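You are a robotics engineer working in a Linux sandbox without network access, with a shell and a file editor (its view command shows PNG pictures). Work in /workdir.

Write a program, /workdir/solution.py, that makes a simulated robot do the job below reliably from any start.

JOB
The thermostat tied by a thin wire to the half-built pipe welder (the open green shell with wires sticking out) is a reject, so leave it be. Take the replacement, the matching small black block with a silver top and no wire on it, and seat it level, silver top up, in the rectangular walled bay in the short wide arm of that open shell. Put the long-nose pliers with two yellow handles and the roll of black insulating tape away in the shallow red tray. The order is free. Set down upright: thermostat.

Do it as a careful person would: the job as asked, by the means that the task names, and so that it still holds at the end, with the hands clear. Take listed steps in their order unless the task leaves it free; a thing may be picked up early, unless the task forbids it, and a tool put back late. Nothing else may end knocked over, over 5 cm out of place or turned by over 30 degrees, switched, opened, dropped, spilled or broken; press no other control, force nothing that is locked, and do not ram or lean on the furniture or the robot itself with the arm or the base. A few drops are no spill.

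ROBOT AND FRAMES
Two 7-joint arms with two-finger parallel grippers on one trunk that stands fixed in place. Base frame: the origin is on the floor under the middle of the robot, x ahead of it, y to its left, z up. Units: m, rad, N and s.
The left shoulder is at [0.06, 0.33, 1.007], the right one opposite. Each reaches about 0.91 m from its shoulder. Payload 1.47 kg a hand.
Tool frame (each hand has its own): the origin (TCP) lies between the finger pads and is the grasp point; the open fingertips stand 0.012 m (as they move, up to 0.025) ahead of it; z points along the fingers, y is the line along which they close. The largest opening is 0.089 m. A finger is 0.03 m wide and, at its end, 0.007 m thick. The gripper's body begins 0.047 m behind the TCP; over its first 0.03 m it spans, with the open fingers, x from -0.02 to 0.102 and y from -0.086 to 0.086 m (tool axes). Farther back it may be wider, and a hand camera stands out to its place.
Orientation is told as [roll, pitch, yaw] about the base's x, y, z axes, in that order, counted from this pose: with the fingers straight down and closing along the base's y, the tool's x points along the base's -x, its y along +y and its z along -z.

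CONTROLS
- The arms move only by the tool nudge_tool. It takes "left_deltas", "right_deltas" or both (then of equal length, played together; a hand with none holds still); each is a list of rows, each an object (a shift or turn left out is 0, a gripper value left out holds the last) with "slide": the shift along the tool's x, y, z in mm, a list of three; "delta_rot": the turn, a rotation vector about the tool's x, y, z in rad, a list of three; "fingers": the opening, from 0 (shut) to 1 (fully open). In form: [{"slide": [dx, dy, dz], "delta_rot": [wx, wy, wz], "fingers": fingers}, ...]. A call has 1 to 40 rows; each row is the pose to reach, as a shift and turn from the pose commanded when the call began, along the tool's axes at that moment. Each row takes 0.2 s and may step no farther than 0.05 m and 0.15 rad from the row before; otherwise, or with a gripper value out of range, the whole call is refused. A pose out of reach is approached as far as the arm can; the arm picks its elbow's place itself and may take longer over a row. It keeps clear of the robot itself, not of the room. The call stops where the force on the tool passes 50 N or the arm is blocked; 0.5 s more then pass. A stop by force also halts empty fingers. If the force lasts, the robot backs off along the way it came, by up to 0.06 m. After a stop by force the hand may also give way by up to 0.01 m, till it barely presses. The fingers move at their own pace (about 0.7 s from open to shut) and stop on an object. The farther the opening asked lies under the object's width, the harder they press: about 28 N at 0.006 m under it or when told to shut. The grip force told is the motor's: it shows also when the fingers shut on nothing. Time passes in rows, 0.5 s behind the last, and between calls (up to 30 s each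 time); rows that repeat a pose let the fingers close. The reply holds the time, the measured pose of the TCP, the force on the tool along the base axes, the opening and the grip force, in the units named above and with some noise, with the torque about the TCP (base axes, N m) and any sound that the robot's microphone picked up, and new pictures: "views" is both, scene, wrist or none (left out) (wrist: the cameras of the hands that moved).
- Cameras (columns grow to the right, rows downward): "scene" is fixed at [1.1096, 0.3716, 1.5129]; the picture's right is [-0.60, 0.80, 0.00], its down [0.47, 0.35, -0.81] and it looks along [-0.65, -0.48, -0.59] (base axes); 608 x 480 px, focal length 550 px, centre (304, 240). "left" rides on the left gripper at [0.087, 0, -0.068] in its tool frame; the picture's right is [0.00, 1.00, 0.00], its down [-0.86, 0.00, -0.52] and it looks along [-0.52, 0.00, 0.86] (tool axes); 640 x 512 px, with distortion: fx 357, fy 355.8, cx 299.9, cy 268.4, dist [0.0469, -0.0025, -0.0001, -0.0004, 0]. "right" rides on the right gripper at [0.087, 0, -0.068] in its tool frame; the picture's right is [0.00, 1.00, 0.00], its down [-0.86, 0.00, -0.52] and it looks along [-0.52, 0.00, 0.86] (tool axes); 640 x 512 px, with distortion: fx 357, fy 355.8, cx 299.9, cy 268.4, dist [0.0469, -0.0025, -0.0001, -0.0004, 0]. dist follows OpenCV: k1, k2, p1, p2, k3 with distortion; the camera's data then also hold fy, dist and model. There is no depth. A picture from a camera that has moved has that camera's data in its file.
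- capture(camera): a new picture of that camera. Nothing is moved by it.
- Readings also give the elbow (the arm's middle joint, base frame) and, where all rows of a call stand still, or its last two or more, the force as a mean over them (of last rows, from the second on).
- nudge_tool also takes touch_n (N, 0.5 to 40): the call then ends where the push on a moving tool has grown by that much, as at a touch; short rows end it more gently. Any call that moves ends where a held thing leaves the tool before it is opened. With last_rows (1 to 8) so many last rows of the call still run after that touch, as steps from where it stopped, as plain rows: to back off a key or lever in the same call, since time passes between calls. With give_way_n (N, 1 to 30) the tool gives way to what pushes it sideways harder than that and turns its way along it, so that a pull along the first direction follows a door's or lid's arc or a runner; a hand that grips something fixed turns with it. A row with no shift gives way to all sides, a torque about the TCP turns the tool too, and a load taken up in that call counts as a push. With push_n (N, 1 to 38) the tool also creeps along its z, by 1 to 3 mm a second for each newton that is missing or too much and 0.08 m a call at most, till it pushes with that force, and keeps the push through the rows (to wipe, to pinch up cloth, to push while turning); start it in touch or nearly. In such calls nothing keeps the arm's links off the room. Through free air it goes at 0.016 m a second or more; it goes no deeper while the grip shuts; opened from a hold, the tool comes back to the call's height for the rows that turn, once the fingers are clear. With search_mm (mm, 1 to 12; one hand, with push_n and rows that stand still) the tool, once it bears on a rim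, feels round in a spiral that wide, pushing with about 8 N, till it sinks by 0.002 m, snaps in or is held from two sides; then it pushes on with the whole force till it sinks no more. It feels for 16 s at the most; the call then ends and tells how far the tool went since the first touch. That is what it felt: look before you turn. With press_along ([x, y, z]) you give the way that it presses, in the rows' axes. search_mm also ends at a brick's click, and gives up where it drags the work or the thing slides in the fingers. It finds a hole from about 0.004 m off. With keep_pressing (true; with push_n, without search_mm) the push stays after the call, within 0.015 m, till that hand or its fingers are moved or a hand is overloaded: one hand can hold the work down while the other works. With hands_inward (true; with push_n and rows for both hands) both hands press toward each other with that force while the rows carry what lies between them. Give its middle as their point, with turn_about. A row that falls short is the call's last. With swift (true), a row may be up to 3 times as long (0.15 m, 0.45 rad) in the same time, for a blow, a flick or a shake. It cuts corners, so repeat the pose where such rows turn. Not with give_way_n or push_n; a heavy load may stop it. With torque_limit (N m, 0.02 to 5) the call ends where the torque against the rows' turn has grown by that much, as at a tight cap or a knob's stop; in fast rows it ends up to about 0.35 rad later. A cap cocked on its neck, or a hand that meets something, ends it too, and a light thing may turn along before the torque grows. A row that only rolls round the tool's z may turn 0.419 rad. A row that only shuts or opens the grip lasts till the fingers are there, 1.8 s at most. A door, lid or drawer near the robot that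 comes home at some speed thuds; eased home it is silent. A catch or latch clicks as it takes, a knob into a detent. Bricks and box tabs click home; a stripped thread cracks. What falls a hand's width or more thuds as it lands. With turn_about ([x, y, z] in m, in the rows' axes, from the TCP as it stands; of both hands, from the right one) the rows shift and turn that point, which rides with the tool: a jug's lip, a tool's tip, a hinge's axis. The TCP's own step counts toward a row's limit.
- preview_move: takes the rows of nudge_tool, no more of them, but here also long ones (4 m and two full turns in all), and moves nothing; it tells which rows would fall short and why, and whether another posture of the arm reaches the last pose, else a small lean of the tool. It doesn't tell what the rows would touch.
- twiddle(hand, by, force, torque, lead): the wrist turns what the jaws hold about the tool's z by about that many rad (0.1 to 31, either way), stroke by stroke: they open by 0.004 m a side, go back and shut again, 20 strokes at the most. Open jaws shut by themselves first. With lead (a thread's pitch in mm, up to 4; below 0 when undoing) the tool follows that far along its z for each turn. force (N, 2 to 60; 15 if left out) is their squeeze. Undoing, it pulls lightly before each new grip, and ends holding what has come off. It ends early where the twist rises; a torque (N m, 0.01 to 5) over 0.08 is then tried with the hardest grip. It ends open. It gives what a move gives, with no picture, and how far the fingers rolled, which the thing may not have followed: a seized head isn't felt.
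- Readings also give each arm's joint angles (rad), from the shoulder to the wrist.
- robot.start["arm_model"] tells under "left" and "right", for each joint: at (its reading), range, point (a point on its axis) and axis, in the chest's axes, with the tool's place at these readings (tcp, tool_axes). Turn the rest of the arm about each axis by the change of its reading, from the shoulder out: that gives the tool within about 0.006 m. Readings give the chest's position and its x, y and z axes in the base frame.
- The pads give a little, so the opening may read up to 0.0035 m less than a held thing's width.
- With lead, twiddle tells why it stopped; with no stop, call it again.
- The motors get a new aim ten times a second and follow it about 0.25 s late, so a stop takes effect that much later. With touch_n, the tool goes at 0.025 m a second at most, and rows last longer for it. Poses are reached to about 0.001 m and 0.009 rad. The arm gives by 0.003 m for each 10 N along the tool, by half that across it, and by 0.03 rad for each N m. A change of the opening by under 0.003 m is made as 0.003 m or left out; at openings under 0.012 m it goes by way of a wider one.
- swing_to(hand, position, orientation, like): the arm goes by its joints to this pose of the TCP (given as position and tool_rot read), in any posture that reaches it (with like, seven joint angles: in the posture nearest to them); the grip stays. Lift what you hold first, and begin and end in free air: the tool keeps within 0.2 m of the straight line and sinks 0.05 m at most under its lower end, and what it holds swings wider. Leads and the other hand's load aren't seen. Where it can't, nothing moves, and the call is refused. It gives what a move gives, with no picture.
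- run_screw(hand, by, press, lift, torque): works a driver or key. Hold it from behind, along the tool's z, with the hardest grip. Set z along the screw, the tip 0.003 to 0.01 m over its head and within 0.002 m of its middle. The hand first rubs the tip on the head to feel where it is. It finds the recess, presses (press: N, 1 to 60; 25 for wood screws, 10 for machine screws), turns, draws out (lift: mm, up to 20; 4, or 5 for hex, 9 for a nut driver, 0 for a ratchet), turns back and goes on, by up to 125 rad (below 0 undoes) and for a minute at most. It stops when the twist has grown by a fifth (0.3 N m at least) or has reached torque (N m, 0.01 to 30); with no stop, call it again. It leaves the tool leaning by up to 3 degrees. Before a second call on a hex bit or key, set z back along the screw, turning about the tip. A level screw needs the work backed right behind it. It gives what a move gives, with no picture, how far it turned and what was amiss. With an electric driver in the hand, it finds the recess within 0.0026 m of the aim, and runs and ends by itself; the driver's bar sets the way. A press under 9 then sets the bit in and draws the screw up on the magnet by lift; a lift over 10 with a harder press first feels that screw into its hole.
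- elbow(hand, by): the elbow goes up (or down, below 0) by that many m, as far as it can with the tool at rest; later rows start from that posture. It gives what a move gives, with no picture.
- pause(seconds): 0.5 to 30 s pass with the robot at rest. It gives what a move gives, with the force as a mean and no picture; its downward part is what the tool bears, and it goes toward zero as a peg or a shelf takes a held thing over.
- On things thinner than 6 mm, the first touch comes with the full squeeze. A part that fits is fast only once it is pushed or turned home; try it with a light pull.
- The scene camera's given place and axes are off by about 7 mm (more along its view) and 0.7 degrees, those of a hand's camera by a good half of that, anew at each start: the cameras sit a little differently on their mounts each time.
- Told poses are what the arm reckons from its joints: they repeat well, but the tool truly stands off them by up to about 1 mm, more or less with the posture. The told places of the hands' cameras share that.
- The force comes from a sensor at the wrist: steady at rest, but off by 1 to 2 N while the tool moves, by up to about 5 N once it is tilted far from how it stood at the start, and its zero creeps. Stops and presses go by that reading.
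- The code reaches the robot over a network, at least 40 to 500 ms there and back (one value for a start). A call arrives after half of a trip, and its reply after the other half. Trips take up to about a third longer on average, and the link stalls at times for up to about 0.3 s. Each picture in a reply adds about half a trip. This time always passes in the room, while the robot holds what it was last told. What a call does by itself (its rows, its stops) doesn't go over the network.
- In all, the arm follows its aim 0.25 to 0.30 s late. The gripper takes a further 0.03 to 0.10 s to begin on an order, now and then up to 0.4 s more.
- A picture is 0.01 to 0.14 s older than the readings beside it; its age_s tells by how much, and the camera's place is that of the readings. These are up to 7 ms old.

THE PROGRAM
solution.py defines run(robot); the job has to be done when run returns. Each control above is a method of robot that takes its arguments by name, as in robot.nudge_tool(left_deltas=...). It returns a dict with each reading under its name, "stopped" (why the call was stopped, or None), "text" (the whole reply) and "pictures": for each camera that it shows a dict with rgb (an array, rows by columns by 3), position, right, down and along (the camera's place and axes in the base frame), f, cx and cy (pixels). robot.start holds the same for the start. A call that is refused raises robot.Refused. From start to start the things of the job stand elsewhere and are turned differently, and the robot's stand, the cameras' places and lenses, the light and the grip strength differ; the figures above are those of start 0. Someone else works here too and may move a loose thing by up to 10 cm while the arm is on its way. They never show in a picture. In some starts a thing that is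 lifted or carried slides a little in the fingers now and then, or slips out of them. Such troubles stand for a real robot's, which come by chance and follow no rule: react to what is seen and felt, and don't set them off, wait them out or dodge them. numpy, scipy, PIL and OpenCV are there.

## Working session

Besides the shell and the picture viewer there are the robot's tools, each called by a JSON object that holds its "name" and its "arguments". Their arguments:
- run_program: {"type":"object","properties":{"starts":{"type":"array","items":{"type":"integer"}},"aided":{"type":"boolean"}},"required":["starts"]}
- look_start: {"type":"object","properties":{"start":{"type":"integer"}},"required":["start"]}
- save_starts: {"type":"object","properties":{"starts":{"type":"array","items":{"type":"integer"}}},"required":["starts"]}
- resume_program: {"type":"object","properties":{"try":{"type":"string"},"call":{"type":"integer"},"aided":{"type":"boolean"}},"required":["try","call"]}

Start 0 reads:
time: 0.0
left_position: [0.3889, 0.0459, 1.0744]
left_tool_rot: [0.0, 0.0, 0.0]
left_wrist_force: [0.0, 0.0, 0.0]
left_wrist_torque: [0.0, 0.0, 0.0]
left_gripper_width: 0.0888
left_gripper_force: 0.0
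left_joint angles: [0.586, -0.154, 0.115, 1.899, 0.017, 1.395, -2.445]
left_elbow: [0.062, 0.321, 1.3049]
right_position: [0.3716, -0.2754, 1.1364]
right_tool_rot: [0.0, 0.0, 0.0]
right_wrist_force: [0.0, 0.0, 0.0]
right_wrist_torque: [0.0, 0.0, 0.0]
right_gripper_width: 0.0888
right_gripper_force: 0.0
right_joint angles: [1.339, -0.784, -0.67, 1.997, -0.468, 1.784, -2.421]
right_elbow: [0.051, -0.5109, 1.243]
chest position: [0.0003, -0.0001, 1.0071]
chest axes: [[1.0, -0.0002, 0.0], [0.0002, 1.0, 0.0], [0.0, 0.0, 1.0]]
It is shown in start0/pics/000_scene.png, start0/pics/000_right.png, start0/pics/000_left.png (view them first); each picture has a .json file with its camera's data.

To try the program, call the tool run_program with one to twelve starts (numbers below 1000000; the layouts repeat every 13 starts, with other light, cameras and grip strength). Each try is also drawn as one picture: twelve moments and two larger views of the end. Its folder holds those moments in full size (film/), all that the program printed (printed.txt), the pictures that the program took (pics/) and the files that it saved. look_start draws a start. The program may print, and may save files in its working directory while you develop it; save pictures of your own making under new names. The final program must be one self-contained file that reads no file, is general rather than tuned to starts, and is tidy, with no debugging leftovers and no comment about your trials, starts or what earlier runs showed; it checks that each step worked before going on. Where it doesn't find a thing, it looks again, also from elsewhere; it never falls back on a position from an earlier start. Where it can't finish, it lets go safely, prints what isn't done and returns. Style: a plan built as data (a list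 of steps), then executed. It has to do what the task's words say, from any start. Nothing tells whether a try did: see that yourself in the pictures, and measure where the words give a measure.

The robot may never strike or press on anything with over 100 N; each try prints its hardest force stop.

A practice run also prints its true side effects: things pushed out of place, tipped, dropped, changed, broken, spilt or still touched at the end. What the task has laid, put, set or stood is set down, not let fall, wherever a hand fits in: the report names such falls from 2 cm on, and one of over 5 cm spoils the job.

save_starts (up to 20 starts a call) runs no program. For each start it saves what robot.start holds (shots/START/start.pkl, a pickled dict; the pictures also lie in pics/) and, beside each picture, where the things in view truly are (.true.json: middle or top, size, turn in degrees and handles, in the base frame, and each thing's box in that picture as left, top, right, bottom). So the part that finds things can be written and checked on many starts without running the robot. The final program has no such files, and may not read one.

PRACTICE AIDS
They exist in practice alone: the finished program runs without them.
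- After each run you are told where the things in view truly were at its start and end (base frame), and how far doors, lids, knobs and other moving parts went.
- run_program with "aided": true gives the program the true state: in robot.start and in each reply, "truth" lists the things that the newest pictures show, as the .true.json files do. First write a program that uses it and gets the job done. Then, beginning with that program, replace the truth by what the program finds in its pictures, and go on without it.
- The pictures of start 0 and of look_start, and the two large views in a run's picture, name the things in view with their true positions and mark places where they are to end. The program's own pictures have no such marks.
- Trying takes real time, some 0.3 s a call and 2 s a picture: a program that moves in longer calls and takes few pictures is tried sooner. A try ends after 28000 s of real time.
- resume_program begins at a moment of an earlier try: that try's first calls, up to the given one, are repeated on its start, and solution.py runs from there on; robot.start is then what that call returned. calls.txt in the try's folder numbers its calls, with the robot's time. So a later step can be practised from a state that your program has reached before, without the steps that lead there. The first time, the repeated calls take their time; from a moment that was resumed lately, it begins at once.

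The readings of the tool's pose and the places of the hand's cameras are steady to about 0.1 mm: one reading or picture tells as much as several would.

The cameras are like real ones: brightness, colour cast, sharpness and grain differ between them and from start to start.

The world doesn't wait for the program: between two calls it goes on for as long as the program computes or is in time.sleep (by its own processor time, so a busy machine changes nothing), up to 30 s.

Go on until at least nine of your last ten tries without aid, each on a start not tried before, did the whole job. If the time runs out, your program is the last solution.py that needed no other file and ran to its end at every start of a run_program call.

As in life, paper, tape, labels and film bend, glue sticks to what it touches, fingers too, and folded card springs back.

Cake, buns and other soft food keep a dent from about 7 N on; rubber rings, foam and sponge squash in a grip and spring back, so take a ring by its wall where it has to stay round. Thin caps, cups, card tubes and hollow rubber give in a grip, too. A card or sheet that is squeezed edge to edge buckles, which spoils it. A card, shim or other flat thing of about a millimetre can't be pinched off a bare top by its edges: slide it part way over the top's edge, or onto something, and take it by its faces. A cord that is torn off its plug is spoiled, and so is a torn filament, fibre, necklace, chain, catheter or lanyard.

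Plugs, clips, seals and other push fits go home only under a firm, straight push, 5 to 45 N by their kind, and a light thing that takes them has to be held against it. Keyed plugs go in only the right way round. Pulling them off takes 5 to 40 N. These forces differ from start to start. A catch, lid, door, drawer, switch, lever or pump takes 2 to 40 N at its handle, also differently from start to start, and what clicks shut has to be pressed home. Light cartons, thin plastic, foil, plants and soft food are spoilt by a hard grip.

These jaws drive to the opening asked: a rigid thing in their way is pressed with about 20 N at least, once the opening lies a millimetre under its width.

```bash
cd /workdir; ls -laR . | head -50; cat start0/pics/*.json; nproc; free -g; python3 -V; pip list 2>/dev/null
```

```text
.:
total 16
drwxr-xr-x  4 agent agent 4096 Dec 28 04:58 .
drwxr-xr-x 22 root  root  4096 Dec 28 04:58 ..
drwxr-xr-x  2 agent agent 4096 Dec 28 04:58 pics
drwxr-xr-x  3 agent agent 4096 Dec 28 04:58 start0

./pics:
total 8
drwxr-xr-x 2 agent agent 4096 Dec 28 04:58 .
drwxr-xr-x 4 agent agent 4096 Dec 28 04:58 ..

./start0:
total 12
drwxr-xr-x 3 agent agent 4096 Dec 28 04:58 .
drwxr-xr-x 4 agent agent 4096 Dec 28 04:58 ..
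drwxr-xr-x 2 agent agent 4096 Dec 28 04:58 pics

./start0/pics:
total 1408
drwxr-xr-x 2 agent agent   4096 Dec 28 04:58 .
drwxr-xr-x 3 agent agent   4096 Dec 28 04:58 ..
-rw-r--r-- 1 agent agent    275 Jan  1  1970 000_left.json
-rw-r--r-- 1 agent agent 481627 Jan  1  1970 000_left.png
-rw-r--r-- 1 agent agent    276 Jan  1  1970 000_right.json
-rw-r--r-- 1 agent agent 464323 Jan  1  1970 000_right.png
-rw-r--r-- 1 agent agent    198 Jan  1  1970 000_scene.json
-rw-r--r-- 1 agent agent 469795 Jan  1  1970 000_scene.png
{"position": [0.3023, 0.0477, 1.1421], "right": [0.0003, 1.0, -0.002], "down": [0.8552, 0.0007, 0.5185], "along": [0.5185, -0.0018, -0.8552], "f": 357.0, "cx": 299.9, "cy": 268.4, "fy": 355.8, "dist": [0.0469, -0.0025, -0.0001, -0.0004, 0], "model": "radial", "age_s": 0.039}{"position": [0.2842, -0.2757, 1.2055], "right": [0.0004, 1.0, -0.0026], "down": [0.8549, 0.001, 0.5188], "along": [0.5188, -0.0024, -0.8549], "f": 357.0, "cx": 299.9, "cy": 268.4, "fy": 355.8, "dist": [0.0469, -0.0025, -0.0001, -0.0004, 0], "model": "radial", "age_s": 0.038}{"position": [1.1096, 0.3716, 1.5129], "right": [-0.5961, 0.8029, 0.0], "down": [0.4718, 0.3502, -0.8092], "along": [-0.6497, -0.4823, -0.5876], "f": 550.3, "cx": 304.0, "cy": 240.0, "age_s": 0.072}2
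               total        used        free      shared  buff/cache   available
Mem:               3           0           3           0           0           3
Swap:              0           0           0
Python 3.13.15
```

View /workdir/start0/pics/000_scene.png

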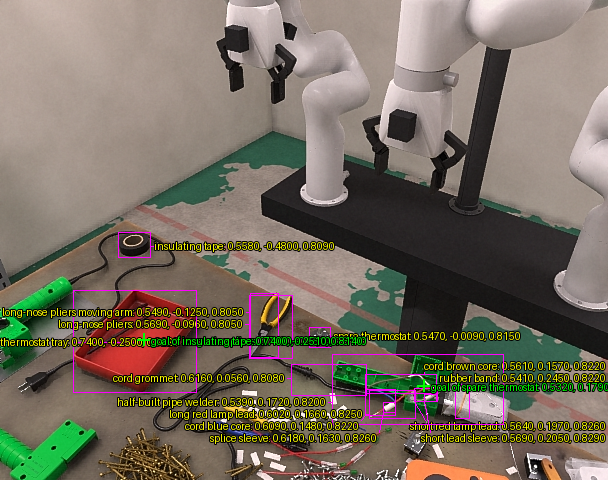

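View /workdir/start0/pics/000_right.png

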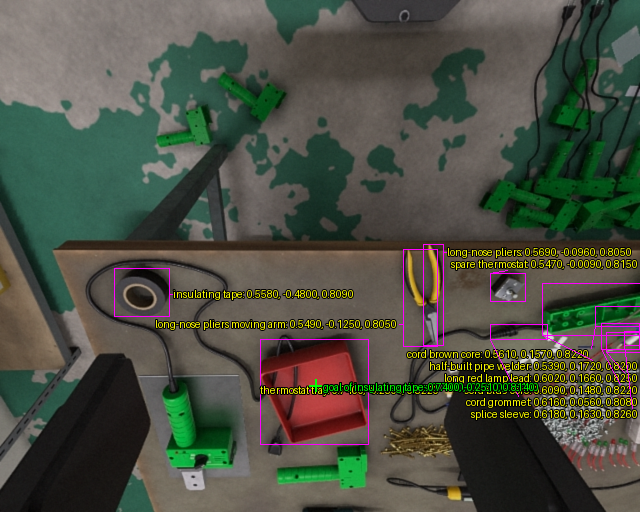

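View /workdir/start0/pics/000_left.png

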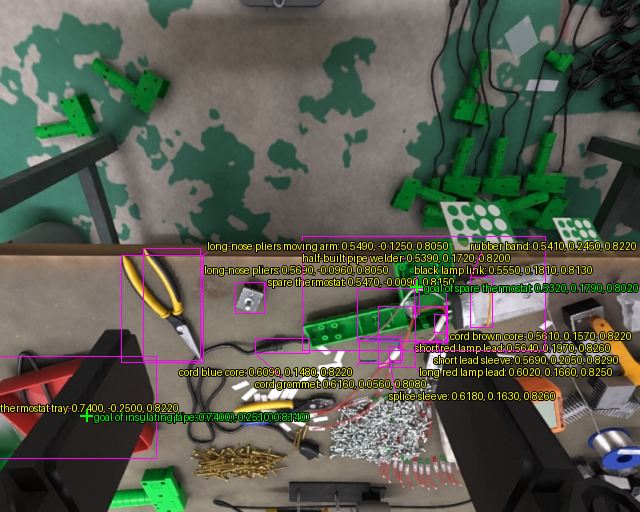

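{"name": "save_starts", "arguments": {"starts": [0,1,2,3,4,5,6,7,8,9,10,11,12,13,14,15,16,17,18,19]}}

```text
shots/0: start.pkl, pics/000_scene.true.json, pics/000_right.true.json, pics/000_left.true.json
shots/1: start.pkl, pics/000_scene.true.json, pics/000_right.true.json, pics/000_left.true.json
shots/2: start.pkl, pics/000_scene.true.json, pics/000_right.true.json, pics/000_left.true.json
shots/3: start.pkl, pics/000_scene.true.json, pics/000_right.true.json, pics/000_left.true.json
shots/4: start.pkl, pics/000_scene.true.json, pics/000_right.true.json, pics/000_left.true.json
shots/5: start.pkl, pics/000_scene.true.json, pics/000_right.true.json, pics/000_left.true.json
shots/6: start.pkl, pics/000_scene.true.json, pics/000_right.true.json, pics/000_left.true.json
shots/7: start.pkl, pics/000_scene.true.json, pics/000_right.true.json, pics/000_left.true.json
shots/8: start.pkl, pics/000_scene.true.json, pics/000_right.true.json, pics/000_left.true.json
shots/9: start.pkl, pics/000_scene.true.json, pics/000_right.true.json, pics/000_left.true.json
shots/10: start.pkl, pics/000_scene.true.json, pics/000_right.true.json, pics/000_left.true.json
shots/11: start.pkl, pics/000_scene.true.json, pics/000_right.true.json, pics/000_left.true.json
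shots/12: start.pkl, pics/000_scene.true.json, pics/000_right.true.json, pics/000_left.true.json
shots/13: start.pkl, pics/000_scene.true.json, pics/000_right.true.json, pics/000_left.true.json
shots/14: start.pkl, pics/000_scene.true.json, pics/000_right.true.json, pics/000_left.true.json
shots/15: start.pkl, pics/000_scene.true.json, pics/000_right.true.json, pics/000_left.true.json
shots/16: start.pkl, pics/000_scene.true.json, pics/000_right.true.json, pics/000_left.true.json
shots/17: start.pkl, pics/000_scene.true.json, pics/000_right.true.json, pics/000_left.true.json
shots/18: start.pkl, pics/000_scene.true.json, pics/000_right.true.json, pics/000_left.true.json
shots/19: start.pkl, pics/000_scene.true.json, pics/000_right.true.json, pics/000_left.true.json
```

```bash
cd /workdir; ls -R shots/0; cat shots/0/pics/000_scene.true.json; echo; python3 -c "
import pickle,numpy as np
d=pickle.load(open('shots/0/start.pkl','rb'))
for k,v in d.items():
    if k=='pictures':
        for c,p in v.items(): print(c,{a:(b.shape if a=='rgb' else b) for a,b in p.items()})
    else: print(k,repr(v))
import cv2,scipy,PIL; print(cv2.__version__,scipy.__version__,np.__version__,PIL.__version__)
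"; python3 -c "import torch" ; python3 -c "import sklearn"; python3 -c "import matplotlib"; python3 -c "import numba"; which gcc g++ cc
```

```text
shots/0:
pics
start.pkl

shots/0/pics:
000_left.json
000_left.png
000_left.true.json
000_right.json
000_right.png
000_right.true.json
000_scene.json
000_scene.png
000_scene.true.json
{"time_s": 0.0, "things": [{"name": "spare thermostat", "centre": [0.547, -0.009, 0.815], "size": [0.031, 0.023, 0.03], "yaw": 158.0, "tilt": 0, "foot_top_z": [0.8, 0.83], "box": [309, 327, 330, 347]}, {"name": "thermostat bay of the half-built welder", "top": [0.532, 0.179, 0.802], "size": [0.037, 0.026], "yaw": -73.0}, {"name": "long-nose pliers", "centre": [0.569, -0.096, 0.805], "size": [0.168, 0.034, 0.012], "yaw": -162.0, "tilt": 0, "foot_top_z": [0.799, 0.812], "box": [249, 295, 292, 358]}, {"name": "thermostat tray", "centre": [0.74, -0.25, 0.822], "size": [0.13, 0.17, 0.03], "yaw": -75.0, "tilt": 5, "foot_top_z": [0.8, 0.843], "box": [73, 290, 196, 392]}, {"name": "insulating tape", "centre": [0.558, -0.48, 0.809], "size": [0.062, 0.062, 0.019], "yaw": -174.0, "tilt": 0, "foot_top_z": [0.8, 0.819], "box": [118, 232, 150, 257]}, {"name": "cord brown core", "centre": [0.561, 0.157, 0.822], "corners": [[0.605, 0.116, 0.813], [0.541, 0.207, 0.823], [0.532, 0.177, 0.816], [0.605, 0.116, 0.813]], "top_z": 0.83, "box": [365, 374, 436, 393]}, {"name": "black lamp link", "centre": [0.555, 0.181, 0.813], "corners": [[0.569, 0.18, 0.813], [0.543, 0.182, 0.807], [0.543, 0.182, 0.807], [0.569, 0.18, 0.813]], "top_z": 0.816}, {"name": "short red lamp lead", "centre": [0.564, 0.197, 0.826], "corners": [[0.59, 0.193, 0.836], [0.553, 0.209, 0.827], [0.55, 0.195, 0.823], [0.569, 0.181, 0.812]], "top_z": 0.836, "box": [414, 388, 437, 401]}, {"name": "short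 lead sleeve", "centre": [0.569, 0.205, 0.829], "size": [0.02, 0.006, 0.006], "yaw": -23.0, "tilt": 39, "foot_top_z": [0.823, 0.836], "box": [424, 394, 436, 401]}, {"name": "half-built pipe welder", "centre": [0.539, 0.172, 0.82], "size": [0.256, 0.105, 0.04], "yaw": -73.0, "tilt": 0, "foot_top_z": [0.8, 0.84], "box": [332, 354, 503, 424]}, {"name": "long red lamp lead", "centre": [0.602, 0.166, 0.825], "corners": [[0.647, 0.147, 0.82], [0.558, 0.177, 0.812], [0.558, 0.177, 0.812], [0.647, 0.147, 0.82]], "top_z": 0.829, "box": [369, 390, 415, 418]}, {"name": "cord blue core", "centre": [0.609, 0.148, 0.822], "corners": [[0.638, 0.154, 0.824], [0.608, 0.167, 0.824], [0.599, 0.143, 0.824], [0.605, 0.117, 0.81]], "top_z": 0.824, "box": [365, 389, 395, 415]}, {"name": "cord grommet", "centre": [0.616, 0.056, 0.808], "size": [0.127, 0.02, 0.023], "yaw": -76.0, "tilt": 7, "foot_top_z": [0.79, 0.827], "box": [291, 364, 366, 395]}, {"name": "rubber band", "centre": [0.541, 0.245, 0.822], "corners": [[0.569, 0.249, 0.819], [0.569, 0.251, 0.831], [0.516, 0.243, 0.83], [0.519, 0.237, 0.812]], "top_z": 0.838, "box": [455, 385, 469, 418]}, {"name": "long-nose pliers moving arm", "centre": [0.549, -0.125, 0.805], "moves": "turns", "axis": [-0.01, 0.0, 1.0], "pivot": [0.596, -0.096, 0.801], "now": 0.0, "shut_open": [0.0, -14.0], "box": [250, 293, 278, 357]}, {"name": "splice sleeve", "centre": [0.618, 0.163, 0.826], "size": [0.017, 0.008, 0.008], "yaw": -23.0, "tilt": 5, "foot_top_z": [0.821, 0.831], "box": [383, 402, 395, 412]}]}
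stopped None
text 'time: 0.0\nleft_position: [0.3889, 0.0459, 1.0744]\nleft_tool_rot: [0.0, 0.0, 0.0]\nleft_wrist_force: [0.0, 0.0, 0.0]\nleft_wrist_torque: [0.0, 0.0, 0.0]\nleft_gripper_width: 0.0888\nleft_gripper_force: 0.0\nleft_joint angles: [0.586, -0.154, 0.115, 1.899, 0.017, 1.395, -2.445]\nleft_elbow: [0.062, 0.321, 1.3049]\nright_position: [0.3716, -0.2754, 1.1364]\nright_tool_rot: [0.0, 0.0, 0.0]\nright_wrist_force: [0.0, 0.0, 0.0]\nright_wrist_torque: [0.0, 0.0, 0.0]\nright_gripper_width: 0.0888\nright_gripper_force: 0.0\nright_joint angles: [1.339, -0.784, -0.67, 1.997, -0.468, 1.784, -2.421]\nright_elbow: [0.051, -0.5109, 1.243]\nchest position: [0.0003, -0.0001, 1.0071]\nchest axes: [[1.0, -0.0002, 0.0], [0.0002, 1.0, 0.0], [0.0, 0.0, 1.0]]'
time 0.0
left_position [0.3889, 0.0459, 1.0744]
left_tool_rot [0.0, 0.0, 0.0]
left_wrist_force [0.0, 0.0, 0.0]
left_wrist_torque [0.0, 0.0, 0.0]
left_gripper_width 0.0888
left_gripper_force 0.0
left_joint angles [0.586, -0.154, 0.115, 1.899, 0.017, 1.395, -2.445]
left_elbow [0.062, 0.321, 1.3049]
right_position [0.3716, -0.2754, 1.1364]
right_tool_rot [0.0, 0.0, 0.0]
right_wrist_force [0.0, 0.0, 0.0]
right_wrist_torque [0.0, 0.0, 0.0]
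right_gripper_width 0.0888
right_gripper_force 0.0
right_joint angles [1.339, -0.784, -0.67, 1.997, -0.468, 1.784, -2.421]
right_elbow [0.051, -0.5109, 1.243]
chest position [0.0003, -0.0001, 1.0071]
chest axes [[1.0, -0.0002, 0.0], [0.0002, 1.0, 0.0], [0.0, 0.0, 1.0]]
scene {'position': array([1.1096, 0.3716, 1.5129]), 'right': array([-0.5961,  0.8029,  0.    ]), 'down': array([ 0.4718,  0.3502, -0.8092]), 'along': array([-0.6497, -0.4823, -0.5876]), 'f': 550.3, 'cx': 304.0, 'cy': 240.0, 'age_s': 0.072, 'rgb': (480, 608, 3)}
right {'position': array([ 0.2842, -0.2757,  1.2055]), 'right': array([ 4.0e-04,  1.0e+00, -2.6e-03]), 'down': array([0.8549, 0.001 , 0.5188]), 'along': array([ 0.5188, -0.0024, -0.8549]), 'f': 357.0, 'cx': 299.9, 'cy': 268.4, 'fy': 355.8, 'dist': array([ 0.0469, -0.0025, -0.0001, -0.0004,  0.    ]), 'model': 'radial', 'age_s': 0.038, 'rgb': (512, 640, 3)}
left {'position': array([0.3023, 0.0477, 1.1421]), 'right': array([ 3.e-04,  1.e+00, -2.e-03]), 'down': array([8.552e-01, 7.000e-04, 5.185e-01]), 'along': array([ 0.5185, -0.0018, -0.8552]), 'f': 357.0, 'cx': 299.9, 'cy': 268.4, 'fy': 355.8, 'dist': array([ 0.0469, -0.0025, -0.0001, -0.0004,  0.    ]), 'model': 'radial', 'age_s': 0.039, 'rgb': (512, 640, 3)}
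arm_model {'left': {'at': [0.58695, -0.15324, 0.11467, 1.89857, 0.0178, 1.39504, -2.44468], 'range': [[-3.05433, 3.05433], [-2.02458, 2.05949], [-3.05433, 3.05433], [-0.05236, 3.15905], [-3.05433, 3.05433], [-1.65806, 3.10669], [-3.05433, 3.05433]], 'point': [[0.06, 0.33, 0.0], [0.06, 0.33, 0.0], [0.0227, 0.3548, 0.2896], [0.0623, 0.3212, 0.2975], [0.3304, 0.0949, 0.3141], [0.3304, 0.0949, 0.3141], [0.3887, 0.0461, 0.2171]], 'axis': [[0.0, 0.0, -1.0], [0.5538, 0.8326, 0.0], [0.1271, -0.0846, -0.9883], [0.6444, 0.7645, 0.0175], [-0.7549, 0.6323, 0.1745], [0.6421, 0.7666, 0.0], [-0.0003, 0.0003, 1.0]], 'slides': [False, False, False, False, False, False, False], 'tcp': [0.3887, 0.0461, 0.0673], 'tool_axes': [[-1.0, 0.0004, -0.0003], [0.0004, 1.0, -0.0003], [0.0003, -0.0003, -1.0]]}, 'right': {'at': [1.33884, -0.78418, -0.67108, 1.99701, -0.46688, 1.7832, -2.4206], 'range': [[-3.05433, 3.05433], [-2.02458, 2.05949], [-3.05433, 3.05433], [-0.05236, 3.15905], [-3.05433, 3.05433], [-1.65806, 3.10669], [-3.05433, 3.05433]], 'point': [[0.06, -0.33, 0.0], [0.06, -0.33, 0.0], [0.0124, -0.5314, 0.2074], [0.0509, -0.5106, 0.2365], [0.3144, -0.3253, 0.3764], [0.3144, -0.3253, 0.3764], [0.3715, -0.2752, 0.2794]], 'axis': [[0.0, 0.0, 1.0], [-0.9732, 0.2298, 0.0], [-0.1623, -0.6874, 0.7079], [-0.661, 0.6084, 0.4392], [0.7342, 0.6454, 0.2109], [-0.6601, 0.7512, -0.001], [0.0008, -0.0006, -1.0]], 'slides': [False, False, False, False, False, False, False], 'tcp': [0.3717, -0.2753, 0.1296], 'tool_axes': [[-1.0, 0.0001, -0.0008], [0.0001, 1.0, -0.0006], [0.0008, -0.0006, -1.0]]}}
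4.12.0 1.16.1 2.3.5 12.3.0Traceback (most recent call last):
  File "<string>", line 1, in <module>
    import torch
ModuleNotFoundError: No module named 'torch'
Traceback (most recent call last):
  File "<string>", line 1, in <module>
    import sklearn
ModuleNotFoundError: No module named 'sklearn'
Traceback (most recent call last):
  File "<string>", line 1, in <module>
    import matplotlib
ModuleNotFoundError: No module named 'matplotlib'
Traceback (most recent call last):
  File "<string>", line 1, in <module>
    import numba
ModuleNotFoundError: No module named 'numba'
which: no gcc in (/usr/local/sbin:/usr/local/bin:/usr/sbin:/usr/bin:/sbin:/bin)
which: no g++ in (/usr/local/sbin:/usr/local/bin:/usr/sbin:/usr/bin:/sbin:/bin)
which: no cc in (/usr/local/sbin:/usr/local/bin:/usr/sbin:/usr/bin:/sbin:/bin)
```

```bash
cd /workdir; mkdir -p tools view; cat > tools/summ.py <<'E'
import json,pickle,sys,numpy as np
for s in range(20):
    d=pickle.load(open(f'shots/{s}/start.pkl','rb'))
    T={}
    for c in ['scene','left','right']:
        for t in json.load(open(f'shots/{s}/pics/000_{c}.true.json'))['things']:
            T.setdefault(t['name'],t)
    print('==',s,d['left_position'],d['left_tool_rot'],d['right_position'],d['right_tool_rot'],d['chest position'],np.round(d['pictures']['scene']['position'],2),d['pictures']['scene']['f'], d['pictures']['left']['f'])
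    for n,t in T.items():
        if any(k in n for k in ['thermostat','pliers','tape','welder']) and 'arm' not in n:
            print('   ',n[:25].ljust(25),t.get('centre',t.get('top')),t.get('size'),t.get('yaw'),t.get('tilt'),t.get('foot_top_z'))
    if s==0: print(list(T))
E
python3 tools/summ.py
python3 - <<'E'
import cv2,numpy as np,pickle
for g in range(0,4):
    rows=[]
    for s in range(g*4,min(g*4+4,14)):
        d=pickle.load(open(f'/workdir/shots/{s}/start.pkl','rb'))
        ims=[cv2.resize(d['pictures'][c]['rgb'],(640,512)) for c in ['scene','right','left']]
        rows.append(np.hstack(ims))
    cv2.imwrite(f'/workdir/view/g{g}.png',np.vstack(rows)[:,:,::-1])
E
```

```text
== 0 [0.3889, 0.0459, 1.0744] [0.0, 0.0, 0.0] [0.3716, -0.2754, 1.1364] [0.0, 0.0, 0.0] [0.0003, -0.0001, 1.0071] [1.11 0.37 1.51] 550.3 357.0
    spare thermostat          [0.547, -0.009, 0.815] [0.031, 0.023, 0.03] 158.0 0 [0.8, 0.83]
    thermostat bay of the hal [0.532, 0.179, 0.802] [0.037, 0.026] -73.0 None None
    long-nose pliers          [0.569, -0.096, 0.805] [0.168, 0.034, 0.012] -162.0 0 [0.799, 0.812]
    thermostat tray           [0.74, -0.25, 0.822] [0.13, 0.17, 0.03] -75.0 5 [0.8, 0.843]
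    insulating tape           [0.558, -0.48, 0.809] [0.062, 0.062, 0.019] -174.0 0 [0.8, 0.819]
    half-built pipe welder    [0.539, 0.172, 0.82] [0.256, 0.105, 0.04] -73.0 0 [0.8, 0.84]
['spare thermostat', 'thermostat bay of the half-built welder', 'long-nose pliers', 'thermostat tray', 'insulating tape', 'cord brown core', 'black lamp link', 'short red lamp lead', 'short lead sleeve', 'half-built pipe welder', 'long red lamp lead', 'cord blue core', 'cord grommet', 'rubber band', 'long-nose pliers moving arm', 'splice sleeve']
== 1 [0.3775, 0.1025, 1.1021] [-0.002, -0.002, -0.002] [0.4246, -0.1843, 1.0515] [-0.002, 0.0, 0.0] [0.0, -0.0001, 1.0071] [1.07 0.31 1.6 ] 575.4 357.0
    spare thermostat          [0.586, -0.013, 0.815] [0.031, 0.023, 0.03] 55.0 0 [0.8, 0.83]
    thermostat bay of the hal [0.582, 0.229, 0.802] [0.037, 0.026] -73.0 None None
    long-nose pliers          [0.642, -0.078, 0.805] [0.168, 0.034, 0.012] -178.0 0 [0.799, 0.811]
    thermostat tray           [0.8, -0.188, 0.818] [0.13, 0.17, 0.03] -1.0 2 [0.8, 0.836]
    insulating tape           [0.721, -0.316, 0.813] [0.062, 0.062, 0.019] 125.0 6 [0.799, 0.827]
    half-built pipe welder    [0.589, 0.222, 0.82] [0.256, 0.105, 0.04] -73.0 0 [0.8, 0.84]
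    finished welder flex      [0.703, -0.347, 0.806] None None None None
== 2 [0.484, 0.0959, 1.0779] [-0.002, 0.002, 0.004] [0.3762, -0.2684, 1.1205] [0.002, -0.002, 0.004] [0.0001, 0.0, 1.0071] [ 0.83 -0.57  1.68] 456.0 357.0
    spare thermostat          [0.532, 0.051, 0.815] [0.031, 0.023, 0.03] -93.0 0 [0.8, 0.83]
    thermostat bay of the hal [0.532, 0.229, 0.802] [0.037, 0.026] -73.0 None None
    long-nose pliers          [0.621, -0.081, 0.805] [0.168, 0.034, 0.012] 179.0 0 [0.799, 0.811]
    thermostat tray           [0.72, -0.214, 0.816] [0.13, 0.17, 0.03] -20.0 1 [0.8, 0.833]
    insulating tape           [0.569, -0.4, 0.809] [0.062, 0.062, 0.019] -118.0 0 [0.8, 0.819]
    half-built pipe welder    [0.539, 0.222, 0.82] [0.256, 0.105, 0.04] -73.0 0 [0.8, 0.84]
== 3 [0.3752, 0.1103, 1.1434] [0.002, 0.0, -0.002] [0.3915, -0.2465, 1.0648] [0.0, 0.002, -0.002] [-0.0001, -0.0001, 1.007] [ 1.25 -0.14  1.5 ] 553.4 357.0
    spare thermostat          [0.609, -0.002, 0.815] [0.031, 0.023, 0.03] 71.0 0 [0.8, 0.83]
    thermostat bay of the hal [0.582, 0.229, 0.802] [0.037, 0.026] -73.0 None None
    long-nose pliers          [0.642, -0.078, 0.805] [0.168, 0.034, 0.012] -178.0 0 [0.799, 0.811]
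    thermostat tray           [0.768, -0.172, 0.817] [0.13, 0.17, 0.03] -91.0 1 [0.8, 0.833]
    insulating tape           [0.629, -0.291, 0.809] [0.062, 0.062, 0.019] 126.0 0 [0.8, 0.819]
    finished welder flex      [0.705, -0.346, 0.805] None None None None
    half-built pipe welder    [0.589, 0.222, 0.82] [0.256, 0.105, 0.04] -73.0 0 [0.8, 0.84]
== 4 [0.4127, 0.2095, 1.0876] [0.0, 0.0, 0.0] [0.4182, -0.1995, 1.0484] [0.002, -0.002, -0.003] [0.0, 0.0, 1.007] [1.34 0.01 1.41] 622.8 357.0
    spare thermostat          [0.66, 0.03, 0.815] [0.031, 0.023, 0.03] 73.0 0 [0.8, 0.83]
    thermostat bay of the hal [0.632, 0.279, 0.802] [0.037, 0.026] -73.0 None None
    long-nose pliers          [0.692, -0.028, 0.805] [0.168, 0.034, 0.012] -178.0 0 [0.799, 0.811]
    thermostat tray           [0.818, -0.122, 0.817] [0.13, 0.17, 0.03] -91.0 1 [0.8, 0.833]
    insulating tape           [0.676, -0.203, 0.809] [0.062, 0.062, 0.019] -59.0 0 [0.8, 0.819]
    half-built pipe welder    [0.639, 0.272, 0.82] [0.256, 0.105, 0.04] -73.0 0 [0.8, 0.84]
    taped sheet of dot sticke [0.582, 0.355, 0.754] None None None None
== 5 [0.3743, 0.116, 1.1493] [0.0, -0.002, -0.004] [0.3962, -0.2391, 1.085] [0.0, 0.0, 0.0] [-0.0, 0.0001, 1.0069] [0.83 0.5  1.56] 574.1 357.0
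    spare thermostat          [0.547, -0.008, 0.815] [0.031, 0.023, 0.03] -51.0 0 [0.8, 0.83]
    thermostat bay of the hal [0.532, 0.229, 0.802] [0.037, 0.026] -73.0 None None
    long-nose pliers          [0.592, -0.078, 0.805] [0.168, 0.034, 0.012] -178.0 0 [0.799, 0.811]
    thermostat tray           [0.718, -0.172, 0.817] [0.13, 0.17, 0.03] -91.0 1 [0.8, 0.833]
    insulating tape           [0.563, -0.238, 0.809] [0.062, 0.062, 0.019] -92.0 0 [0.8, 0.819]
    finished welder flex      [0.655, -0.346, 0.805] None None None None
    half-built pipe welder    [0.539, 0.222, 0.82] [0.256, 0.105, 0.04] -73.0 0 [0.8, 0.84]
== 6 [0.4253, 0.1825, 1.0632] [0.0, 0.0, 0.0] [0.4035, -0.2263, 1.1021] [0.0, 0.0, 0.0] [0.0001, 0.0, 1.007] [1.04 0.24 1.63] 595.7 357.0
    spare thermostat          [0.521, 0.041, 0.815] [0.031, 0.023, 0.03] 55.0 0 [0.8, 0.83]
    thermostat bay of the hal [0.532, 0.229, 0.802] [0.037, 0.026] -73.0 None None
    long-nose pliers          [0.592, -0.078, 0.805] [0.168, 0.034, 0.012] -178.0 0 [0.799, 0.811]
    thermostat tray           [0.763, -0.188, 0.819] [0.13, 0.17, 0.03] 2.0 2 [0.8, 0.838]
    insulating tape           [0.541, -0.158, 0.809] [0.062, 0.062, 0.019] 4.0 0 [0.8, 0.819]
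    half-built pipe welder    [0.539, 0.222, 0.82] [0.256, 0.105, 0.04] -73.0 0 [0.8, 0.84]
    thermostat capillary      [0.603, 0.263, 0.823] None None None None
== 7 [0.3762, 0.1091, 1.1243] [0.0, 0.0, 0.0] [0.4193, -0.2871, 1.0462] [-0.004, -0.002, -0.003] [0.0, -0.0002, 1.007] [1.16 0.23 1.53] 608.2 357.0
    spare thermostat          [0.633, -0.05, 0.815] [0.031, 0.023, 0.03] 75.0 0 [0.8, 0.83]
    thermostat bay of the hal [0.582, 0.179, 0.802] [0.037, 0.026] -73.0 None None
    long-nose pliers          [0.731, -0.138, 0.805] [0.168, 0.034, 0.012] -4.0 0 [0.799, 0.811]
    thermostat tray           [0.768, -0.224, 0.817] [0.13, 0.17, 0.03] -92.0 1 [0.8, 0.833]
    insulating tape           [0.602, -0.255, 0.809] [0.062, 0.062, 0.019] -144.0 0 [0.8, 0.819]
    finished welder flex      [0.705, -0.397, 0.805] None None None None
    half-built pipe welder    [0.589, 0.172, 0.82] [0.256, 0.105, 0.04] -73.0 0 [0.8, 0.84]
    thermostat capillary      [0.653, 0.213, 0.823] None None None None
== 8 [0.3791, 0.0981, 1.0686] [0.0, 0.0, 0.0] [0.339, -0.196, 1.1274] [0.0, 0.0, 0.0] [0.0001, -0.0, 1.007] [ 1.17 -0.16  1.63] 536.5 357.0
    spare thermostat          [0.578, -0.063, 0.815] [0.031, 0.023, 0.03] 166.0 0 [0.8, 0.83]
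    thermostat bay of the hal [0.582, 0.179, 0.802] [0.037, 0.026] -73.0 None None
    long-nose pliers          [0.642, -0.128, 0.805] [0.168, 0.034, 0.012] -178.0 0 [0.799, 0.811]
    thermostat tray           [0.779, -0.251, 0.819] [0.13, 0.17, 0.03] -79.0 4 [0.8, 0.838]
    insulating tape           [0.62, -0.349, 0.81] [0.062, 0.062, 0.019] 102.0 0 [0.8, 0.819]
    half-built pipe welder    [0.589, 0.172, 0.82] [0.256, 0.105, 0.04] -73.0 0 [0.8, 0.84]
    taped sheet of dot sticke [0.532, 0.255, 0.754] None None None None
== 9 [0.4358, 0.156, 1.042] [0.0, 0.0, 0.0] [0.3525, -0.1714, 1.1134] [0.002, -0.002, 0.0] [-0.0, -0.0, 1.007] [ 0.67 -0.52  1.68] 462.2 357.0
    spare thermostat          [0.58, -0.03, 0.815] [0.031, 0.023, 0.03] -165.0 0 [0.8, 0.83]
    thermostat bay of the hal [0.582, 0.229, 0.802] [0.037, 0.026] -73.0 None None
    long-nose pliers          [0.642, -0.078, 0.805] [0.168, 0.034, 0.012] -178.0 0 [0.799, 0.811]
    thermostat tray           [0.778, -0.219, 0.82] [0.13, 0.17, 0.03] -14.0 3 [0.8, 0.84]
    insulating tape           [0.599, -0.28, 0.809] [0.062, 0.062, 0.019] 18.0 0 [0.8, 0.819]
    half-built pipe welder    [0.589, 0.222, 0.82] [0.256, 0.105, 0.04] -73.0 0 [0.8, 0.84]
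    thermostat capillary      [0.653, 0.263, 0.823] None None None None
== 10 [0.3713, 0.1242, 1.0984] [0.0, 0.0, -0.001] [0.3529, -0.1687, 1.0918] [0.001, 0.002, 0.002] [0.0001, -0.0, 1.0069] [ 1.15 -0.51  1.47] 477.8 357.0
    spare thermostat          [0.657, 0.002, 0.815] [0.031, 0.023, 0.03] -28.0 0 [0.8, 0.83]
    thermostat bay of the hal [0.632, 0.229, 0.802] [0.037, 0.026] -73.0 None None
    long-nose pliers          [0.746, -0.066, 0.805] [0.168, 0.034, 0.012] 174.0 0 [0.799, 0.811]
    thermostat tray           [0.849, -0.18, 0.819] [0.13, 0.17, 0.03] 104.0 3 [0.8, 0.838]
    insulating tape           [0.63, -0.216, 0.809] [0.062, 0.062, 0.019] 73.0 0 [0.8, 0.819]
    half-built pipe welder    [0.639, 0.222, 0.82] [0.256, 0.105, 0.04] -73.0 0 [0.8, 0.84]
    taped sheet of dot sticke [0.582, 0.305, 0.754] None None None None
== 11 [0.3732, 0.1186, 1.1374] [0.0, 0.0, 0.0] [0.3495, -0.1769, 1.1118] [0.0, -0.002, 0.0] [0.0001, -0.0001, 1.0071] [1.38 0.04 1.6 ] 514.0 357.0
    spare thermostat          [0.637, 0.009, 0.815] [0.031, 0.023, 0.03] -112.0 0 [0.8, 0.83]
    thermostat bay of the hal [0.632, 0.229, 0.802] [0.037, 0.026] -73.0 None None
    long-nose pliers          [0.738, -0.078, 0.805] [0.168, 0.034, 0.012] -176.0 0 [0.799, 0.811]
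    thermostat tray           [0.819, -0.166, 0.817] [0.13, 0.17, 0.03] -90.0 1 [0.8, 0.833]
    insulating tape           [0.912, -0.502, 0.811] [0.062, 0.062, 0.019] 15.0 178 [0.8, 0.821]
    half-built pipe welder    [0.639, 0.222, 0.82] [0.256, 0.105, 0.04] -73.0 0 [0.8, 0.84]
== 12 [0.3818, 0.0876, 1.1398] [0.0, 0.0, 0.0] [0.3533, -0.169, 1.0949] [-0.001, 0.0, 0.0] [-0.0002, -0.0, 1.0071] [ 1.26 -0.02  1.58] 554.2 357.0
    spare thermostat          [0.627, -0.084, 0.815] [0.031, 0.023, 0.03] 163.0 0 [0.8, 0.83]
    thermostat bay of the hal [0.632, 0.229, 0.802] [0.037, 0.026] -73.0 None None
    long-nose pliers          [0.684, -0.035, 0.805] [0.168, 0.034, 0.012] -176.0 1 [0.799, 0.812]
    thermostat tray           [0.835, -0.197, 0.821] [0.13, 0.17, 0.03] 20.0 4 [0.8, 0.842]
    insulating tape           [0.651, -0.21, 0.809] [0.062, 0.062, 0.019] 38.0 0 [0.8, 0.819]
== 13 [0.3823, 0.083, 1.0687] [0.0, 0.0, 0.0] [0.3093, -0.2404, 1.1493] [0.0, 0.0, 0.0] [0.0001, 0.0002, 1.0069] [ 1.36 -0.2   1.43] 637.5 357.0
    spare thermostat          [0.547, -0.009, 0.815] [0.031, 0.023, 0.03] 158.0 0 [0.8, 0.83]
    thermostat bay of the hal [0.532, 0.179, 0.802] [0.037, 0.026] -73.0 None None
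    long-nose pliers          [0.569, -0.096, 0.805] [0.168, 0.034, 0.012] -162.0 0 [0.799, 0.812]
    thermostat tray           [0.74, -0.25, 0.822] [0.13, 0.17, 0.03] -75.0 5 [0.8, 0.843]
    insulating tape           [0.558, -0.48, 0.809] [0.062, 0.062, 0.019] -174.0 0 [0.8, 0.819]
    half-built pipe welder    [0.539, 0.172, 0.82] [0.256, 0.105, 0.04] -73.0 0 [0.8, 0.84]
    thermostat capillary      [0.603, 0.213, 0.823] None None None None
== 14 [0.3833, 0.0801, 1.1149] [-0.002, -0.002, 0.0] [0.3462, -0.1831, 1.1064] [0.0, 0.0, -0.002] [-0.0, -0.0001, 1.007] [ 1.26 -0.07  1.54] 599.9 357.0
    spare thermostat          [0.586, -0.013, 0.815] [0.031, 0.023, 0.03] 55.0 0 [0.8, 0.83]
    thermostat bay of the hal [0.582, 0.229, 0.802] [0.037, 0.026] -73.0 None None
    long-nose pliers          [0.642, -0.078, 0.805] [0.168, 0.034, 0.012] -178.0 0 [0.799, 0.811]
    thermostat tray           [0.8, -0.188, 0.818] [0.13, 0.17, 0.03] -1.0 2 [0.8, 0.836]
    insulating tape           [0.721, -0.316, 0.813] [0.062, 0.062, 0.019] 125.0 6 [0.799, 0.827]
    half-built pipe welder    [0.589, 0.222, 0.82] [0.256, 0.105, 0.04] -73.0 0 [0.8, 0.84]
== 15 [0.3716, 0.1231, 1.1175] [0.0, 0.0, 0.0] [0.3509, -0.174, 1.145] [0.0, 0.0, 0.0] [0.0, 0.0, 1.0069] [0.97 0.24 1.69] 576.4 357.0
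    spare thermostat          [0.532, 0.051, 0.815] [0.031, 0.023, 0.03] -93.0 0 [0.8, 0.83]
    thermostat bay of the hal [0.532, 0.229, 0.802] [0.037, 0.026] -73.0 None None
    long-nose pliers          [0.621, -0.08, 0.805] [0.168, 0.034, 0.012] 180.0 0 [0.799, 0.811]
    thermostat tray           [0.707, -0.196, 0.817] [0.13, 0.17, 0.03] -20.0 1 [0.8, 0.833]
    insulating tape           [0.569, -0.4, 0.809] [0.062, 0.062, 0.019] -118.0 0 [0.8, 0.819]
    half-built pipe welder    [0.539, 0.222, 0.82] [0.256, 0.105, 0.04] -73.0 0 [0.8, 0.84]
    thermostat capillary      [0.603, 0.263, 0.823] None None None None
== 16 [0.4336, 0.1621, 1.0485] [0.0, 0.0, 0.0] [0.4004, -0.2305, 1.0464] [-0.002, -0.002, 0.001] [-0.0001, 0.0, 1.0069] [1.54 0.38 1.57] 659.4 357.0
    spare thermostat          [0.609, -0.002, 0.815] [0.031, 0.023, 0.03] 71.0 0 [0.8, 0.83]
    thermostat bay of the hal [0.582, 0.229, 0.802] [0.037, 0.026] -73.0 None None
    long-nose pliers          [0.642, -0.078, 0.805] [0.168, 0.034, 0.012] -178.0 0 [0.799, 0.811]
    thermostat tray           [0.768, -0.172, 0.817] [0.13, 0.17, 0.03] -91.0 1 [0.8, 0.833]
    insulating tape           [0.629, -0.291, 0.809] [0.062, 0.062, 0.019] 126.0 0 [0.8, 0.819]
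    half-built pipe welder    [0.589, 0.222, 0.82] [0.256, 0.105, 0.04] -73.0 0 [0.8, 0.84]
    thermostat capillary      [0.653, 0.263, 0.823] None None None None
== 17 [0.3728, 0.1202, 1.1286] [0.0, -0.002, -0.002] [0.3619, -0.1519, 1.1165] [0.0, 0.0, -0.002] [0.0, 0.0, 1.0072] [ 0.74 -0.45  1.64] 490.0 357.0
    spare thermostat          [0.66, 0.03, 0.815] [0.031, 0.023, 0.03] 73.0 0 [0.8, 0.83]
    thermostat bay of the hal [0.632, 0.279, 0.802] [0.037, 0.026] -73.0 None None
    long-nose pliers          [0.692, -0.028, 0.805] [0.168, 0.034, 0.012] -178.0 0 [0.799, 0.811]
    thermostat tray           [0.818, -0.122, 0.817] [0.13, 0.17, 0.03] -91.0 1 [0.8, 0.833]
    insulating tape           [0.676, -0.203, 0.809] [0.062, 0.062, 0.019] -59.0 0 [0.8, 0.819]
== 18 [0.3786, 0.1, 1.1122] [0.0, 0.0, 0.0] [0.396, -0.2395, 1.0676] [0.0, 0.0, 0.0] [0.0001, -0.0001, 1.0072] [ 1.13 -0.28  1.49] 507.9 357.0
    spare thermostat          [0.547, -0.008, 0.815] [0.031, 0.023, 0.03] -51.0 0 [0.8, 0.83]
    thermostat bay of the hal [0.532, 0.229, 0.802] [0.037, 0.026] -73.0 None None
    long-nose pliers          [0.592, -0.078, 0.805] [0.168, 0.034, 0.012] -178.0 0 [0.799, 0.811]
    thermostat tray           [0.718, -0.172, 0.817] [0.13, 0.17, 0.03] -91.0 1 [0.8, 0.833]
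    insulating tape           [0.563, -0.238, 0.809] [0.062, 0.062, 0.019] -92.0 0 [0.8, 0.819]
    half-built pipe welder    [0.539, 0.222, 0.82] [0.256, 0.105, 0.04] -73.0 0 [0.8, 0.84]
    finished welder flex      [0.655, -0.346, 0.805] None None None None
== 19 [0.4354, 0.1567, 1.0668] [0.0, 0.0, 0.0] [0.3352, -0.2023, 1.1423] [-0.002, 0.002, 0.0] [-0.0001, -0.0, 1.007] [ 1.02 -0.56  1.44] 489.6 357.0
    spare thermostat          [0.521, 0.041, 0.815] [0.031, 0.023, 0.03] 55.0 0 [0.8, 0.83]
    thermostat bay of the hal [0.532, 0.229, 0.802] [0.037, 0.026] -73.0 None None
    long-nose pliers          [0.592, -0.078, 0.805] [0.168, 0.034, 0.012] -178.0 0 [0.799, 0.811]
    thermostat tray           [0.763, -0.188, 0.819] [0.13, 0.17, 0.03] 2.0 2 [0.8, 0.838]
    insulating tape           [0.541, -0.158, 0.809] [0.062, 0.062, 0.019] 4.0 0 [0.8, 0.819]
    half-built pipe welder    [0.539, 0.222, 0.82] [0.256, 0.105, 0.04] -73.0 0 [0.8, 0.84]
    thermostat capillary      [0.603, 0.263, 0.823] None None None None
```

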